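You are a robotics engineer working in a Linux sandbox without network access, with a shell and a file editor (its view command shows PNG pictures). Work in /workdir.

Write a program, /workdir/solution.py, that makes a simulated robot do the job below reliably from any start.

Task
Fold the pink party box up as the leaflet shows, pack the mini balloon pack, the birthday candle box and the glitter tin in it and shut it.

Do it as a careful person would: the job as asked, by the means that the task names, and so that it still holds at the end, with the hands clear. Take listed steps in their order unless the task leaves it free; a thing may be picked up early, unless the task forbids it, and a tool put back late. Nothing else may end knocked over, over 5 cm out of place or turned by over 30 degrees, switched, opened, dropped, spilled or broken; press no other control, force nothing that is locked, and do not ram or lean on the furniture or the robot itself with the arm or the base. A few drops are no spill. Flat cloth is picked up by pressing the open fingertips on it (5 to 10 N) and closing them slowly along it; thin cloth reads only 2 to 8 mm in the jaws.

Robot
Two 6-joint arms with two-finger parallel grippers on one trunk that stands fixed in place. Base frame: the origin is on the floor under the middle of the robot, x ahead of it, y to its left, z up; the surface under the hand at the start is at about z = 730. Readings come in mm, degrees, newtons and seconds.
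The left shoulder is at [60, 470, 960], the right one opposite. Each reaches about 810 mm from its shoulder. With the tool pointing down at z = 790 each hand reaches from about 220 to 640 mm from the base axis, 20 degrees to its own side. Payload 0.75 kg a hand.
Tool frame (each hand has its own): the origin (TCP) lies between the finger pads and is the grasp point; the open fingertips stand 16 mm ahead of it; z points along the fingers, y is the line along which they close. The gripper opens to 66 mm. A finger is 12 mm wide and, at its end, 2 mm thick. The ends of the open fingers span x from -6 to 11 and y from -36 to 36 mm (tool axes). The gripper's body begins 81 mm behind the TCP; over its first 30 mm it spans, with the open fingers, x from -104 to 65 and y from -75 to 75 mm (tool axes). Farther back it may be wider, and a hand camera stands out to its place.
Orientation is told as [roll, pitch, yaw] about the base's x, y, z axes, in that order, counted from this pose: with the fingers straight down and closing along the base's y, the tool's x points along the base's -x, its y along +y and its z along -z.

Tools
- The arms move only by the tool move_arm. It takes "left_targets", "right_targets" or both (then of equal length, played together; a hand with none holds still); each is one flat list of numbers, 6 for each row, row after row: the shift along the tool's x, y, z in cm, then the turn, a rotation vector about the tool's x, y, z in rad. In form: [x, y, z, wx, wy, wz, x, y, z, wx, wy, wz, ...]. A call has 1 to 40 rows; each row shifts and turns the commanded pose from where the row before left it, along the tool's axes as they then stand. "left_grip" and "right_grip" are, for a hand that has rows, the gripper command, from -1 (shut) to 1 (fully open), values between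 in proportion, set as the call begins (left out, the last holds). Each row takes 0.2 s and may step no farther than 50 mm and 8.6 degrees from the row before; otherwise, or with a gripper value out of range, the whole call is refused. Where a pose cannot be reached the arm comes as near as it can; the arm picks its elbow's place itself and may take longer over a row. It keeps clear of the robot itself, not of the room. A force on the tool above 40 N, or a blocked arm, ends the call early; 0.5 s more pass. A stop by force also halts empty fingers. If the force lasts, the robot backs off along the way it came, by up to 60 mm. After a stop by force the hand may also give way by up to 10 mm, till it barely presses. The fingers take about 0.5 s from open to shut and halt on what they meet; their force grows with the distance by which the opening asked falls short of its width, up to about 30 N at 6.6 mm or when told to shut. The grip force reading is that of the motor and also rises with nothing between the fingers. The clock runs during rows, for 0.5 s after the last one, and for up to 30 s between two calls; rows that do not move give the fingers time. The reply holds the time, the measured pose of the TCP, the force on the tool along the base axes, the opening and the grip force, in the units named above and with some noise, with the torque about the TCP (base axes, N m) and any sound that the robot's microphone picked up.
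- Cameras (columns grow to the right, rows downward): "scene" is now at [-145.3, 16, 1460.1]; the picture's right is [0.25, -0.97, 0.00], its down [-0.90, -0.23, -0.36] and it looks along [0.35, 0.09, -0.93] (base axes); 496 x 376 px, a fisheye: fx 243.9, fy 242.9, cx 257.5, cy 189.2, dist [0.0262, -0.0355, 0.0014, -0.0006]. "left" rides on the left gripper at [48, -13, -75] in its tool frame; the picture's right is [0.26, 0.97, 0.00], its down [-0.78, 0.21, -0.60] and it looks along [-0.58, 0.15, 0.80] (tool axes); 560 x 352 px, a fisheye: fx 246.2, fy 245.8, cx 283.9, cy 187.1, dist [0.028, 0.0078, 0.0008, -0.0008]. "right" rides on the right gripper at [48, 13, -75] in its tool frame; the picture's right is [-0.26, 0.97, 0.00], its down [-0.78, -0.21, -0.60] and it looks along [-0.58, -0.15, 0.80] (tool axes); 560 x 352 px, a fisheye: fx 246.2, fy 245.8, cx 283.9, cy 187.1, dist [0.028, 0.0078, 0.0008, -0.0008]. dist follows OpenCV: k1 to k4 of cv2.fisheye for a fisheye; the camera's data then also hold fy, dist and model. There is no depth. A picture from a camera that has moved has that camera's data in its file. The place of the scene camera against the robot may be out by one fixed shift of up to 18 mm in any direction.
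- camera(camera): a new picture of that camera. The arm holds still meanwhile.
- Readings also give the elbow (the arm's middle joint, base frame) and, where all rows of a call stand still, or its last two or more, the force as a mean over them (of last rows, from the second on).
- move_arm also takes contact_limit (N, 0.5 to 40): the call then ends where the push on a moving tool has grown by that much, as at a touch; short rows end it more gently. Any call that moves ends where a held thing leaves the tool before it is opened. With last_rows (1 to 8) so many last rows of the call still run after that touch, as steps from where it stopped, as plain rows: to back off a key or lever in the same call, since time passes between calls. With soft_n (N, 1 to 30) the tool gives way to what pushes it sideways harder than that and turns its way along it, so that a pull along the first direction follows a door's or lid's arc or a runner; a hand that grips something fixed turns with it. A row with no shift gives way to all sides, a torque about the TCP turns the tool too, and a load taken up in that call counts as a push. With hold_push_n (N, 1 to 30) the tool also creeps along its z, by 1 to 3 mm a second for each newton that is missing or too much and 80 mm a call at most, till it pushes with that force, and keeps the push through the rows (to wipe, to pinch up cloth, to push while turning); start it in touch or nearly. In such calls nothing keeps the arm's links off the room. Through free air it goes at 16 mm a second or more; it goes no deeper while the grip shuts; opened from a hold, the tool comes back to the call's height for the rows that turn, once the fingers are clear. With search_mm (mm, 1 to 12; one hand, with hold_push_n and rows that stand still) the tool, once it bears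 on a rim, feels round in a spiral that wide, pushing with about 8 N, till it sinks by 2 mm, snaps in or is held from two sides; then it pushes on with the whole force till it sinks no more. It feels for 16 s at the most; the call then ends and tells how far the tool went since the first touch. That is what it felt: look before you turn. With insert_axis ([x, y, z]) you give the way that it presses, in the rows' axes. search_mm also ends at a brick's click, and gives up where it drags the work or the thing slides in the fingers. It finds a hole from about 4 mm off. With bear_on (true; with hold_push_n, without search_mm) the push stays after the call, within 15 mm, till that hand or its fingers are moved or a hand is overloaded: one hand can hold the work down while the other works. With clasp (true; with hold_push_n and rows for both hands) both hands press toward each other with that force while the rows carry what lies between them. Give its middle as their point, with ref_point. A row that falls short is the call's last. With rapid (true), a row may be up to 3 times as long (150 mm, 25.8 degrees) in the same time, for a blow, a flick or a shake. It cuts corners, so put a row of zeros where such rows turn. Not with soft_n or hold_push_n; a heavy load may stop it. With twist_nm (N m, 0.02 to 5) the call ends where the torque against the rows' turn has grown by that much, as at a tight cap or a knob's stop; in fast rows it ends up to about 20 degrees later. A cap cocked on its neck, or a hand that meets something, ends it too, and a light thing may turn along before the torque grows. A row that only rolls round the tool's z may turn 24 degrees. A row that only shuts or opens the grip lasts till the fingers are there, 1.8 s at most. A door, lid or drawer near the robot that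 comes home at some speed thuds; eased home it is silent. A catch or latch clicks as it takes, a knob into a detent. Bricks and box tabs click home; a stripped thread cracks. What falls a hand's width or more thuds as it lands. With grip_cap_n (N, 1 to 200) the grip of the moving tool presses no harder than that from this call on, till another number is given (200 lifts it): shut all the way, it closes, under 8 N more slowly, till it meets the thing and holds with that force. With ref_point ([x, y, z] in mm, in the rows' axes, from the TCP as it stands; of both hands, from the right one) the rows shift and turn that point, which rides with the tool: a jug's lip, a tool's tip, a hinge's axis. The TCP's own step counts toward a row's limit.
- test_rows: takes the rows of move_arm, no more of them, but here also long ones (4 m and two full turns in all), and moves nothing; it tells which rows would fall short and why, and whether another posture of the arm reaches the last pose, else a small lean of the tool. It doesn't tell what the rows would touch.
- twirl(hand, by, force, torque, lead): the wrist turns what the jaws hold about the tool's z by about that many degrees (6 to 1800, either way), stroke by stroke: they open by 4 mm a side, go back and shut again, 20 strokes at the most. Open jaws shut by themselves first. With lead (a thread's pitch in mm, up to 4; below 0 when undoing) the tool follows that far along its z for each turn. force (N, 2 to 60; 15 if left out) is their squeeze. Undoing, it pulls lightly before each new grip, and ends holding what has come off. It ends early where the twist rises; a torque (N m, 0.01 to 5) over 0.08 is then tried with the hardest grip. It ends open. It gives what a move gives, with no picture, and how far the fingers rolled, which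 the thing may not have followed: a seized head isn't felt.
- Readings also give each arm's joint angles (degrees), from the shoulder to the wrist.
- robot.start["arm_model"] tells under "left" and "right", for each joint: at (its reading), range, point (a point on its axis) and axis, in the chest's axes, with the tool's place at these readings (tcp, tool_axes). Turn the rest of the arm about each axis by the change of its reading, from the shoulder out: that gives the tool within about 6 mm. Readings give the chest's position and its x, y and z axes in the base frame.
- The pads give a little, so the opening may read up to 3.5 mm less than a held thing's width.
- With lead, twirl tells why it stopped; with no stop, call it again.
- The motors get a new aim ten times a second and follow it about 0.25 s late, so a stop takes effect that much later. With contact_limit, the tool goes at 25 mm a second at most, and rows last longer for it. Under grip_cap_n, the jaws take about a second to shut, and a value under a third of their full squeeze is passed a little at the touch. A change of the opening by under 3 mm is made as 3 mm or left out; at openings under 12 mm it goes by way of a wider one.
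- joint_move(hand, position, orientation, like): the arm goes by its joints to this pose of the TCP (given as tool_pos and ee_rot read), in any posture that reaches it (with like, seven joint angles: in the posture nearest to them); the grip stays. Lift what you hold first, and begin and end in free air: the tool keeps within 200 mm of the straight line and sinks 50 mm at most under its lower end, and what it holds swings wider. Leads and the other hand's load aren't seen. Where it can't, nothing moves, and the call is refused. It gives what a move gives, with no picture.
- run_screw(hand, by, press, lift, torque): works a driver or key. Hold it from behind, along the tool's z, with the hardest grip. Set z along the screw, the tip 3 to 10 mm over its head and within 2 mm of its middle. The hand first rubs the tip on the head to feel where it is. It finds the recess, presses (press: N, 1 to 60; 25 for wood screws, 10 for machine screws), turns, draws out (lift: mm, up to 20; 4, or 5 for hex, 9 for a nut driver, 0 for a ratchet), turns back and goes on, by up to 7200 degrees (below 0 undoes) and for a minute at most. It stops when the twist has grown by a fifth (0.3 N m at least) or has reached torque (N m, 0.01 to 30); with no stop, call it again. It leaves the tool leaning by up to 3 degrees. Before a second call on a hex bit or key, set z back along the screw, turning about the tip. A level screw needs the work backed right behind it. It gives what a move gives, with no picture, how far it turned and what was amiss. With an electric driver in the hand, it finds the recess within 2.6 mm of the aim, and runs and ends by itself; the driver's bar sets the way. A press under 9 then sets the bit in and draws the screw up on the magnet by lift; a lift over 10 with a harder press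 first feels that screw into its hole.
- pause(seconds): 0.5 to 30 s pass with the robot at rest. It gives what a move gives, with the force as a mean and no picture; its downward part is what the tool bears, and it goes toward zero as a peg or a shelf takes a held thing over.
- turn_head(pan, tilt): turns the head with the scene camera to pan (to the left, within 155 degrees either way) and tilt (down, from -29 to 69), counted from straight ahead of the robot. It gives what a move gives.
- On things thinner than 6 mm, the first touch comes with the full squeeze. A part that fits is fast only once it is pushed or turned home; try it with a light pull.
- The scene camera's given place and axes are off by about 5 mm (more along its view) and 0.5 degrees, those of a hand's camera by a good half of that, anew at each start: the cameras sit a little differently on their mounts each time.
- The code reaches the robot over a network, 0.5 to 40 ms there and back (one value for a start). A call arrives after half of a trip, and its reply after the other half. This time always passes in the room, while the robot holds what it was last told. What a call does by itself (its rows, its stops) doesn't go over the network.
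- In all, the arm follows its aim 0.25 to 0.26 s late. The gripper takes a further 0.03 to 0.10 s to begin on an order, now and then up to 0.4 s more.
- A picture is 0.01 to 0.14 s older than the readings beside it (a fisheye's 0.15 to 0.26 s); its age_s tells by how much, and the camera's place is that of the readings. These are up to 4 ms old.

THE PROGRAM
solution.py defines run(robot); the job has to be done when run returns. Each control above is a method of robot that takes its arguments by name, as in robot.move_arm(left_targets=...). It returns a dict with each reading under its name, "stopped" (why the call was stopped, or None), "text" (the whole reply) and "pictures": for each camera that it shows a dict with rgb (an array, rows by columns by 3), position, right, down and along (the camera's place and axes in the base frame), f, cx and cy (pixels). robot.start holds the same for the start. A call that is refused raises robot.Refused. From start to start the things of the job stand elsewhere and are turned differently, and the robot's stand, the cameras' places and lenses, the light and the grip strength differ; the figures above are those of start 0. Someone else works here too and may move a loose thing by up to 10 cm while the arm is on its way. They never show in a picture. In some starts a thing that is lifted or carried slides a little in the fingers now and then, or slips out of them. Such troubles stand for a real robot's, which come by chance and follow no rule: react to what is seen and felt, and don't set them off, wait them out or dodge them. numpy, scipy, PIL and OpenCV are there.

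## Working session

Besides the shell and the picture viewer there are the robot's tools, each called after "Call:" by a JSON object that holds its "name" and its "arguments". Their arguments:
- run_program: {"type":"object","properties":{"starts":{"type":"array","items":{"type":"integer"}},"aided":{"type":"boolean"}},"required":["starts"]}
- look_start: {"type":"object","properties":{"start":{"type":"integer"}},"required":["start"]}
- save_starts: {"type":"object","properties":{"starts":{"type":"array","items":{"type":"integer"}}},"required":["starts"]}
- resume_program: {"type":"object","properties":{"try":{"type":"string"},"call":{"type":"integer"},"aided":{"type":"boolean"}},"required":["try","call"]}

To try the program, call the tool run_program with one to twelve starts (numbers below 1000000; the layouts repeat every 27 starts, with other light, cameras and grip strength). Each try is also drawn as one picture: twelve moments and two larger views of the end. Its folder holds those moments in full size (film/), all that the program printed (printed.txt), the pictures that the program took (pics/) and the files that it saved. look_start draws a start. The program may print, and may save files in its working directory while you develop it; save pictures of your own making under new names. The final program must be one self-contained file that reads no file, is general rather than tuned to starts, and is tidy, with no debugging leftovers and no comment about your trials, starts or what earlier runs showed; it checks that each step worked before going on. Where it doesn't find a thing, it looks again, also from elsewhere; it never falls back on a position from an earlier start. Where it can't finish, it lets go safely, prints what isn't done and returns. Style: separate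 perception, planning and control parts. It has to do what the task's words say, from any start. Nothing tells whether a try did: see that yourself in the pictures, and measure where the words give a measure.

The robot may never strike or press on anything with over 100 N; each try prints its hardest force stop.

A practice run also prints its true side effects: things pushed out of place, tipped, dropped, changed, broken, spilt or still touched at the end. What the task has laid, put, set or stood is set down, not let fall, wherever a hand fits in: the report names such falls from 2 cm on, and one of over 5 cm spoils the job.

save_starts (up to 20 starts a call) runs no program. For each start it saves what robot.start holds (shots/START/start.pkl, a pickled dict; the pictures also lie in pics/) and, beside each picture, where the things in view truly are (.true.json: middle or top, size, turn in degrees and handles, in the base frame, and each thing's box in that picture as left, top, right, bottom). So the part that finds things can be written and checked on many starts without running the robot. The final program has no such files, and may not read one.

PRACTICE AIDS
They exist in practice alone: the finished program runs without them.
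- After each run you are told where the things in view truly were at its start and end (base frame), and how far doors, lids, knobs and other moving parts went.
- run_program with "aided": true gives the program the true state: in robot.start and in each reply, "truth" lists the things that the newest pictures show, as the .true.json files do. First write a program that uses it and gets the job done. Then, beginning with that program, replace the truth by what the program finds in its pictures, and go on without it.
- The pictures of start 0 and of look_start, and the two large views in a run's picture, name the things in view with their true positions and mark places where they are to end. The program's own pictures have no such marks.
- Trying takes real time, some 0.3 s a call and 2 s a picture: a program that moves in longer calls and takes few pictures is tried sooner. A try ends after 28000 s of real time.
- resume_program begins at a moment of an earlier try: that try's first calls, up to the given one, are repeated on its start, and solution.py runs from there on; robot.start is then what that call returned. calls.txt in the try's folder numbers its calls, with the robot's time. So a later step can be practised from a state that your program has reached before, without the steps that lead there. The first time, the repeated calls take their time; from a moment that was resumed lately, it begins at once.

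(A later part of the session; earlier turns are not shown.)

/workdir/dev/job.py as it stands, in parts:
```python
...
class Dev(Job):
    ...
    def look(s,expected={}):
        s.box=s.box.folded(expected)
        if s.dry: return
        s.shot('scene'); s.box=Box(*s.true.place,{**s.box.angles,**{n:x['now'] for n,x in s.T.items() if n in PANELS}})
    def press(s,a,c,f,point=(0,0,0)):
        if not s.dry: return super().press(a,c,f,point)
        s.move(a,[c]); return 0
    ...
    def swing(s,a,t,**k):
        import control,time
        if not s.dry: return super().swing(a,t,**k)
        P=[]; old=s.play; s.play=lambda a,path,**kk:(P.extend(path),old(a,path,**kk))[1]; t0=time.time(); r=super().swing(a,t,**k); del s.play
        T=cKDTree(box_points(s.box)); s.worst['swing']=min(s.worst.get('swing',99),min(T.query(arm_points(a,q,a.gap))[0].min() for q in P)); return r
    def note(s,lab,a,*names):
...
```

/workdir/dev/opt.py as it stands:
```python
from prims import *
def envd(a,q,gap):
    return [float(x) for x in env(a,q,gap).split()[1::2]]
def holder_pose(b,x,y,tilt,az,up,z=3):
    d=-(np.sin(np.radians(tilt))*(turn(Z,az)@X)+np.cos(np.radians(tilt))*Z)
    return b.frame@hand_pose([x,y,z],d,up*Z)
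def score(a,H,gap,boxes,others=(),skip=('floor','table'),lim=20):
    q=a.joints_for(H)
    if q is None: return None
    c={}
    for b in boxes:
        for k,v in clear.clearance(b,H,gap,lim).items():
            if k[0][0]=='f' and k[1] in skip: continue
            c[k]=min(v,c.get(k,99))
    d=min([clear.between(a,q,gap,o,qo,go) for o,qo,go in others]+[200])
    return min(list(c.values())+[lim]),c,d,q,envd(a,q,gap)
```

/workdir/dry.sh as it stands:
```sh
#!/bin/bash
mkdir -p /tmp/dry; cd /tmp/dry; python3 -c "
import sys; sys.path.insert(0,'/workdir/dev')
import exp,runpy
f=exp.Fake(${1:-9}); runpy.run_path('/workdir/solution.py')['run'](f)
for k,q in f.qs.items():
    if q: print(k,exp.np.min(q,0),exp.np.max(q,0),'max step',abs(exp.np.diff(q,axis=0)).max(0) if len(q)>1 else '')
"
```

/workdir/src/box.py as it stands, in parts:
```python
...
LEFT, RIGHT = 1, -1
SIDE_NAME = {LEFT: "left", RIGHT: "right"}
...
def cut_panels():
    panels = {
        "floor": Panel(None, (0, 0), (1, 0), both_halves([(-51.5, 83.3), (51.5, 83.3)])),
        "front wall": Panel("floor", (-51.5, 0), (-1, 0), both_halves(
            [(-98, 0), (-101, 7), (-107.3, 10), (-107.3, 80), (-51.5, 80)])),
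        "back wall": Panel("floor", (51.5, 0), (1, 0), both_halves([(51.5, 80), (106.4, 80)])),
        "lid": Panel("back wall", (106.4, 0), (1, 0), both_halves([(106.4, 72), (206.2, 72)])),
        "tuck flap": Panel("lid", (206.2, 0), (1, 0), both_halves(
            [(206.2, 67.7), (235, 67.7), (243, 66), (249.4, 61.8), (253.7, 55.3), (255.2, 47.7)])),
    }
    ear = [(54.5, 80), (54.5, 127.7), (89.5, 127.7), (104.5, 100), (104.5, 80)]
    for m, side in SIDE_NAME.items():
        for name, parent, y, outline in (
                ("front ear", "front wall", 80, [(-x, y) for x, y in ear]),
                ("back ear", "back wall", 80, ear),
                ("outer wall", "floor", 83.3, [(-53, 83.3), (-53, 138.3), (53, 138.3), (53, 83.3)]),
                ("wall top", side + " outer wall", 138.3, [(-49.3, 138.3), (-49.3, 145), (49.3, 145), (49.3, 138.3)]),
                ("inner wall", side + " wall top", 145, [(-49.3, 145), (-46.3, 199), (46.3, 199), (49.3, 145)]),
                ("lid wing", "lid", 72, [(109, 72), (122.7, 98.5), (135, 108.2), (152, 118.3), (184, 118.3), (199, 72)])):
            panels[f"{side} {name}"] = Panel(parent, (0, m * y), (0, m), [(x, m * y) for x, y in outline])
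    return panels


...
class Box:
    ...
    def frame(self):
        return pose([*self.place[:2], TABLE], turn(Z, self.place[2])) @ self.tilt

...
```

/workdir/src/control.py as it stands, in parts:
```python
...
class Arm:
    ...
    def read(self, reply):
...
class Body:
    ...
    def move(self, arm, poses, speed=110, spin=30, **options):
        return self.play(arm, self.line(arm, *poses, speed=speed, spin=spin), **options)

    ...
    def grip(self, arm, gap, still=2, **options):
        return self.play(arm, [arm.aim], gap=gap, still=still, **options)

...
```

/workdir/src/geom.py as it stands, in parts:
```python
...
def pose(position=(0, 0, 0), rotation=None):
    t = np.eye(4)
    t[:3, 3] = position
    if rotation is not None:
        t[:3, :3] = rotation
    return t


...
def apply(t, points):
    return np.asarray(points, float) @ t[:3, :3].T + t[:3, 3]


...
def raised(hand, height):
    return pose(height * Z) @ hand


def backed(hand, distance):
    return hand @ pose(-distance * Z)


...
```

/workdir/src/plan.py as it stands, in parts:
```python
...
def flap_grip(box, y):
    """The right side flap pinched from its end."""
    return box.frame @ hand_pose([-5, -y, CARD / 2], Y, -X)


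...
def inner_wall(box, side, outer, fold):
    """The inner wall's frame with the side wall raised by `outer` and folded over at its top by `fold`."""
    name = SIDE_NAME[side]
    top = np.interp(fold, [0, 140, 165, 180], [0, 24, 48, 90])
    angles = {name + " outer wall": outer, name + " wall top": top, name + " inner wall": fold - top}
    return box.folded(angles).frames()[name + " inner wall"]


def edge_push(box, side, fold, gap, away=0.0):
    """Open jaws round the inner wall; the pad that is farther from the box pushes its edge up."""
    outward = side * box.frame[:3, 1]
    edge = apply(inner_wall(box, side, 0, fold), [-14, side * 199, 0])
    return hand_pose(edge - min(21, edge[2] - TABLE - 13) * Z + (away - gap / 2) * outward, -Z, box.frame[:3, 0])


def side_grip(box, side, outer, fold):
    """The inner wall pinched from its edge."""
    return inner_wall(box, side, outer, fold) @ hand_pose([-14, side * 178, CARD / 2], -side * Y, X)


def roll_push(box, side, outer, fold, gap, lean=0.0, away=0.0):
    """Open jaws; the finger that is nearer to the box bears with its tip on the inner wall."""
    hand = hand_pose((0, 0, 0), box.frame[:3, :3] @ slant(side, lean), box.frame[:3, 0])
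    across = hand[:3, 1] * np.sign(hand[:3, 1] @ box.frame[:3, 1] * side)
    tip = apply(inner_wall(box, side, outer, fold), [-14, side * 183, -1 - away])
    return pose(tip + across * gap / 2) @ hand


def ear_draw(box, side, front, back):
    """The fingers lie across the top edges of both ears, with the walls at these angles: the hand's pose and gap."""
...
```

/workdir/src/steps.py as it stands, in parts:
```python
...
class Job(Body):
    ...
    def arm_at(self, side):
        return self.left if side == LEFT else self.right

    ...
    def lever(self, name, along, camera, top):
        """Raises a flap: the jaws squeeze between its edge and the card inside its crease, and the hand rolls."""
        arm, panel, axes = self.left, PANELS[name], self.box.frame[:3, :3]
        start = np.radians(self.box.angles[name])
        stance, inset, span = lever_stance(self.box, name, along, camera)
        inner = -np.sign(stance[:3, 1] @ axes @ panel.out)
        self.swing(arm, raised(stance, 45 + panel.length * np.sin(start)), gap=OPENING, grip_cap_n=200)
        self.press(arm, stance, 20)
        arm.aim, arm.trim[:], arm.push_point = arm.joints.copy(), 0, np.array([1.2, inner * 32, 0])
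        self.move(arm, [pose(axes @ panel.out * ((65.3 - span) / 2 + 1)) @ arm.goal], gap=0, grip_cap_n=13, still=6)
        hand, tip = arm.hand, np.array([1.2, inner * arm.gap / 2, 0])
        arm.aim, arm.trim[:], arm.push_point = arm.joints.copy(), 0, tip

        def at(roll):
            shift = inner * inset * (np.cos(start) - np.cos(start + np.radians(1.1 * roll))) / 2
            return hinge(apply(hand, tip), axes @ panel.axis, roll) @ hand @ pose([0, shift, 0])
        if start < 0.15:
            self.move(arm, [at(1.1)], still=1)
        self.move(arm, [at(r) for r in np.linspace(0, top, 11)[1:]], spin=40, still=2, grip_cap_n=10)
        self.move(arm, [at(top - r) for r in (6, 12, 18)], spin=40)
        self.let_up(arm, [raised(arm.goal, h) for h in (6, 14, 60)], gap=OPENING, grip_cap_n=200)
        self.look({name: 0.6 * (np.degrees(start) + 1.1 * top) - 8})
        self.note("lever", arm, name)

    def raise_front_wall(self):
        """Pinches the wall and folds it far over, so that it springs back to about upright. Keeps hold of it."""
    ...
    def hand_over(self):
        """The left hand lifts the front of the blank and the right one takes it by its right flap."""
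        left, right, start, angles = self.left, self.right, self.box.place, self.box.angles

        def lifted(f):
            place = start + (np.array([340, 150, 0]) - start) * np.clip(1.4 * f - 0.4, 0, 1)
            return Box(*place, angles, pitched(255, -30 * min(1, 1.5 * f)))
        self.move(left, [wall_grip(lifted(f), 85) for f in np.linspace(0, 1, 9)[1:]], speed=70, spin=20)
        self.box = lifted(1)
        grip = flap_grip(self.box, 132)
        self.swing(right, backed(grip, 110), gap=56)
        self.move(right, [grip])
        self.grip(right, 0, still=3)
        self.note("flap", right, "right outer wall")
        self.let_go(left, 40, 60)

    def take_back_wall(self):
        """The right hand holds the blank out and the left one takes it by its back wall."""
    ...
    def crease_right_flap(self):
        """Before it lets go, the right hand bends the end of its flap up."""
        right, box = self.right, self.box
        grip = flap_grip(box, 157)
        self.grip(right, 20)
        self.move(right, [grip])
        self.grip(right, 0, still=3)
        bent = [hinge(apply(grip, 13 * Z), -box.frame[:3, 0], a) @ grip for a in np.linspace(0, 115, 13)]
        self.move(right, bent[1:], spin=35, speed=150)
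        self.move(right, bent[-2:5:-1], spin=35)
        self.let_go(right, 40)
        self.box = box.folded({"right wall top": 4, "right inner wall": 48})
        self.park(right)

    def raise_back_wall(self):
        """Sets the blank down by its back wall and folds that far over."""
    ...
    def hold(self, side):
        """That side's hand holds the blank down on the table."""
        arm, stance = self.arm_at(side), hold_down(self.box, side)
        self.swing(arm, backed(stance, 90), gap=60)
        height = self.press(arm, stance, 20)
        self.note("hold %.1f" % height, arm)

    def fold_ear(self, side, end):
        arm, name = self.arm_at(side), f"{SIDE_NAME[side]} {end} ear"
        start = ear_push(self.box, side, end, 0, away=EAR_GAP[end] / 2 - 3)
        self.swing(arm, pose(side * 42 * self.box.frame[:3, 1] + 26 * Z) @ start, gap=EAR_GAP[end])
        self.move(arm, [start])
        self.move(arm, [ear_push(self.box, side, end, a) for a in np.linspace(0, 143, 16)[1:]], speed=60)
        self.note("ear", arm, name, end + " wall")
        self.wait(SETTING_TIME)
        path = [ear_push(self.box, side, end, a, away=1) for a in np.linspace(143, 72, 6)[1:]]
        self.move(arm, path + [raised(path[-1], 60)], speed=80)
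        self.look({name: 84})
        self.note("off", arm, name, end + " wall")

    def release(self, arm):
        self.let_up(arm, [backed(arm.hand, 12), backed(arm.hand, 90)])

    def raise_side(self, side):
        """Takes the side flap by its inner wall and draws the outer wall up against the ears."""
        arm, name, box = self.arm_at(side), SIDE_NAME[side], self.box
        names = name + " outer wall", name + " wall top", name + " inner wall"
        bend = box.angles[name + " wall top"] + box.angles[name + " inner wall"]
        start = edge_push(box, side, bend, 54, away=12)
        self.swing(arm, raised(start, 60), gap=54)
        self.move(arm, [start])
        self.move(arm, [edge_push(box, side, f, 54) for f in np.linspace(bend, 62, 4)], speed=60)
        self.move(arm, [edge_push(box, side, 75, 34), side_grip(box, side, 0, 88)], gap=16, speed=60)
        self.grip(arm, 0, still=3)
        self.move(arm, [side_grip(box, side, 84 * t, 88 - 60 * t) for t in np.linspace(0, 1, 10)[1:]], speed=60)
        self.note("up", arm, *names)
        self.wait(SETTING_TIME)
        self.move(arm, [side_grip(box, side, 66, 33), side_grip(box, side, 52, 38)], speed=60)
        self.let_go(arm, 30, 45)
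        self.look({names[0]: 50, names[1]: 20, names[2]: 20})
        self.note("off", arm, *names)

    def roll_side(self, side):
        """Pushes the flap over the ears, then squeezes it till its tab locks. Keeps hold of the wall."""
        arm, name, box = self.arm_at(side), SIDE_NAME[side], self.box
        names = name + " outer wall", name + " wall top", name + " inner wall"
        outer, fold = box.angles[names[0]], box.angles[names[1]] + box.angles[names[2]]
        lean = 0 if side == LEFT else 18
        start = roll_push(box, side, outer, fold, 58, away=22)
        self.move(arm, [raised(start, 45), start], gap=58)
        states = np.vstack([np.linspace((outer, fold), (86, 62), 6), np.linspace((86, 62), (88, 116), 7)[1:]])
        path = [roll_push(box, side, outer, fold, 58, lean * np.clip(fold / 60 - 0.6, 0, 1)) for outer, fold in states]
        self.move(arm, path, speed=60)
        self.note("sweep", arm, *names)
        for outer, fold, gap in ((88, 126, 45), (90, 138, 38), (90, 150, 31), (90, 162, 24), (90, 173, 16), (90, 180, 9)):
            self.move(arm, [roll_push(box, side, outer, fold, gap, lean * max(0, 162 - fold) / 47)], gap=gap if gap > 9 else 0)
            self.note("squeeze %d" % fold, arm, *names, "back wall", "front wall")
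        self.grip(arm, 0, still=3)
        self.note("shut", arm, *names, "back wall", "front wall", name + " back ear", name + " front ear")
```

```bash
cd /workdir; python3 - <<'E'
s=open('src/box.py').read()
s=s.replace("(-46.3, 199), (46.3, 199)","(-46.3, 197), (46.3, 197)")
s=s.replace('''for x, y in outline])
    return panels''','''for x, y in outline])
        panels[side + " wall top"].length += panels[side + " inner wall"].length
    return panels''')
open('src/box.py','w').write(s)
s=open('src/plan.py').read()
s=s.replace("[0, 140, 165, 180], [0, 24, 48, 90]","[0, 100, 180], [0, 90, 90]").replace("side * 199","side * 197").replace("side * 183","side * 182").replace("side * 178","side * 176")
s=s.replace('''    tip = apply(inner_wall(box, side, outer, fold), [-14, side * 182, -1 - away])
    return pose(tip + across * gap / 2) @ hand
''','''    tip = apply(inner_wall(box, side, outer, fold), [-14, side * 182, -1 - away])
    return pose(tip + across * gap / 2) @ hand


def roll_span(fold):
    """From the fingertip on the inner wall to the outer wall's face."""
    return 9 + 37 * np.sin(np.radians(180 - fold))
''')
open('src/plan.py','w').write(s)
s=open('src/steps.py').read()
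s=s.replace('''        grip = flap_grip(box, 157)''','''        grip = flap_grip(box, 141)''').replace('''apply(grip, 13 * Z), -box.frame[:3, 0], a) @ grip for a in np.linspace(0, 115, 13)]''','''apply(grip, 3 * Z), -box.frame[:3, 0], a) @ grip for a in np.linspace(0, 104, 12)]''')
s=s.replace('''        self.move(right, bent[-2:5:-1], spin=35)''','''        self.move(right, bent[-2:4:-1], spin=35)''').replace('''{"right wall top": 4, "right inner wall": 48})''','''{"right wall top": 50})
        self.note("crease", right, "right wall top", "right inner wall", "right outer wall")''')
s=s.replace('''        self.grip(right, 0, still=3)
        bent''','''        self.grip(right, 0, still=3)
        self.note("regrip", right)
        bent''')
s=s.replace('''        self.note("lever", arm, name)''','''        self.note("lever", arm, name, "left inner wall")''')
s=s.replace("names[1]: 20, names[2]: 20","names[1]: 38, names[2]: 0")
i=s.index('    def roll_side(')
s=s[:i]+'''    def draw_ears(self, side):
        """Two fingers bear on the ears' top edges and draw them together, which holds both long walls upright."""
        arm, name = self.arm_at(side), SIDE_NAME[side]
        walls = np.array([self.box.angles["front wall"], self.box.angles["back wall"]])
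        stance, gap = ear_draw(self.box, side, *walls)
        self.swing(arm, raised(backed(stance, 50), 30), gap=gap)
        self.move(arm, [raised(stance, 14)])
        self.press(arm, stance, 6)
        for part in (0.33, 0.67, 1):
            stance, gap = ear_draw(self.box, side, *(walls + part * (94 - walls)))
            arm.push = -(6 + 6 * part) * Z
            self.move(arm, [stance])
            self.grip(arm, gap, still=1)
        self.look({"front wall": 90, "back wall": 90})
        self.note("draw", arm, "front wall", "back wall", name + " front ear", name + " back ear")

    def roll_side(self, side):
        """Pushes the flap over the ears, then squeezes it till its tab locks. Keeps hold of the wall."""
        arm, name, box = self.arm_at(side), SIDE_NAME[side], self.box
        names = name + " outer wall", name + " wall top", name + " inner wall"
        outer, fold = box.angles[names[0]], box.angles[names[1]] + box.angles[names[2]]
        lean = 0 if side == LEFT else 18
        start = roll_push(box, side, outer, fold, 58, away=22)
        self.move(arm, [raised(start, 45), start], gap=58)
        states = np.vstack([np.linspace((outer, fold), (86, 62), 6), np.linspace((86, 62), (88, 116), 7)[1:]])
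        path = [roll_push(box, side, outer, fold, 58, lean * np.clip(fold / 60 - 0.6, 0, 1)) for outer, fold in states]
        self.move(arm, path[:9], speed=60)
        self.note("sweep", arm, *names)
        self.move(arm, path[9:], speed=60)
        self.note("sweep", arm, *names)
        for fold in (130, 144, 158, 170):
            gap = roll_span(fold) + 2
            self.move(arm, [roll_push(box, side, 90, fold, gap, lean * max(0, 162 - fold) / 47)], gap=gap)
            self.note("squeeze %d" % fold, arm, *names, "back wall", "front wall")
        arm.push = -8 * Z
        self.move(arm, [roll_push(box, side, 90, 180, 9)], gap=0, still=3)
        self.note("shut", arm, *names, "back wall", "front wall")
'''
open('src/steps.py','w').write(s)
E
cat > solution.py <<'E'
import sys; sys.path.insert(0,'/workdir/dev')
from job import *
def run(robot):
    g=Dev(robot); L,R=g.left,g.right
    g.lever('left wall top',20,-X,55); g.lever('front wall',30,Y,57); g.lever('front wall',30,Y,52)
    g.raise_front_wall(); g.hand_over(); g.take_back_wall(); g.crease_right_flap(); g.raise_back_wall()
    g.hold(LEFT); g.fold_ear(RIGHT,'back'); g.fold_ear(RIGHT,'front'); g.release(L); g.look(); g.hold(RIGHT); g.look()
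    g.fold_ear(LEFT,'front'); g.fold_ear(LEFT,'back'); g.raise_side(LEFT); g.release(R); g.look(); g.draw_ears(RIGHT); g.roll_side(LEFT)
    g.grip(L,30); g.note('open',L,'left wall top','left inner wall')
E
sed -i 's/^        self.note("ear", arm, name, end + " wall")$//' src/steps.py; sed -i '/^        self.move(arm, \[ear_push(self.box, side, end, a) for a in np.linspace(0, 143/{n;d}' src/steps.py; grep -n -A4 "np.linspace(0, 143" src/steps.py; ./dry.sh 9 | uniq | grep -v "l $" | tr '\n' ';'
```

```text
142:        self.move(arm, [ear_push(self.box, side, end, a) for a in np.linspace(0, 143, 16)[1:]], speed=60)
143-        self.wait(SETTING_TIME)
144-        path = [ear_push(self.box, side, end, a, away=1) for a in np.linspace(143, 72, 6)[1:]]
145-        self.move(arm, path + [raised(path[-1], 60)], speed=80)
146-        self.look({name: 84})
lever l q5 27 lim 26;lever l plat 15 q5 22 lim 22;lever l plat 20 q5 23 lim 21 swing 30;front l q5 26 lim 21;flap r board 25 lim 21;back l board 29 lim 21 swing 23;regrip r lim 24;crease r ;back l stand 27 lim 26;hold 0.0 l q5 24 swing 26;off r board 9 q5 22 lim 14 swing 11;off r plat 28 board 14 q5 30 lim 11 swing 12;hold 0.0 r board 17 q5 25 lim 18;off l q5 27 lim 15 swing 22;off l stand 24 swing 27;up l arms 23 q5 27 lim 19 swing 24;off l lim 28;draw r board 18 q5 28 lim 19;sweep l lim 19;left [  -3.9    0.1   71.   -40.3   22.2 -160.7] [ 50.   53.  149.6 144.4  99.7 126. ] max step [3.8 5.4 5.6 7.1 6.7 9.1];right [  26.2    4.7   54.7  -27.5   22.1 -122.2] [ 65.3  60.9 115.9 125.8  94.3  51. ] max step [3.1 4.9 5.1 9.5 5.4 9.7];
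```

```bash
cd /workdir; ls; ls src dev; wc -l src/*.py dev/*.py; cat solution.py
```

```text
dev
dry.sh
log.pkl
pics
runs
shots
solution.py
src
start0
v
dev:
__pycache__
base.py
cal1.py
cal2.py
cal3.py
cam.py
clear.py
e17.py
e20.py
e21.py
e22.py
exp.py
fit0.py
flat.py
geo.py
job.py
kin.py
log.pkl
opt.py
over.py
prims.py
rect.py
rig.py
sheet.py
t1.py
t10.py
t11.py
t12.py
t14.py
t15.py
t16.py
t17.py
t18.py
t19.py
t2.py
t20.py
t21.py
t22.py
t23.py
t3.py
t4.py
t5.py
t6.py
t7.py
t8.py
t9.py
tips.py

src:
__pycache__
box.py
control.py
geom.py
kinematics.py
plan.py
room.py
steps.py
    88 src/box.py
   201 src/control.py
    93 src/geom.py
    83 src/kinematics.py
   120 src/plan.py
    85 src/room.py
   207 src/steps.py
    46 dev/base.py
    37 dev/cal1.py
    33 dev/cal2.py
    35 dev/cal3.py
    17 dev/cam.py
    43 dev/clear.py
    37 dev/e17.py
    28 dev/e20.py
    15 dev/e21.py
    21 dev/e22.py
   101 dev/exp.py
    55 dev/fit0.py
    71 dev/flat.py
    17 dev/geo.py
    73 dev/job.py
    24 dev/kin.py
    16 dev/opt.py
    18 dev/over.py
   111 dev/prims.py
    12 dev/rect.py
    52 dev/rig.py
    14 dev/sheet.py
     9 dev/t1.py
    18 dev/t10.py
    27 dev/t11.py
     4 dev/t12.py
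    22 dev/t14.py
    11 dev/t15.py
    16 dev/t16.py
     8 dev/t17.py
    18 dev/t18.py
    26 dev/t19.py
     7 dev/t2.py
    24 dev/t20.py
    39 dev/t21.py
    14 dev/t22.py
    37 dev/t23.py
    16 dev/t3.py
    12 dev/t4.py
    16 dev/t5.py
    12 dev/t6.py
    13 dev/t7.py
    26 dev/t8.py
    13 dev/t9.py
    12 dev/tips.py
  2153 total
import sys; sys.path.insert(0,'/workdir/dev')
from job import *
def run(robot):
    g=Dev(robot); L,R=g.left,g.right
    g.lever('left wall top',20,-X,55); g.lever('front wall',30,Y,57); g.lever('front wall',30,Y,52)
    g.raise_front_wall(); g.hand_over(); g.take_back_wall(); g.crease_right_flap(); g.raise_back_wall()
    g.hold(LEFT); g.fold_ear(RIGHT,'back'); g.fold_ear(RIGHT,'front'); g.release(L); g.look(); g.hold(RIGHT); g.look()
    g.fold_ear(LEFT,'front'); g.fold_ear(LEFT,'back'); g.raise_side(LEFT); g.release(R); g.look(); g.draw_ears(RIGHT); g.roll_side(LEFT)
    g.grip(L,30); g.note('open',L,'left wall top','left inner wall')
```

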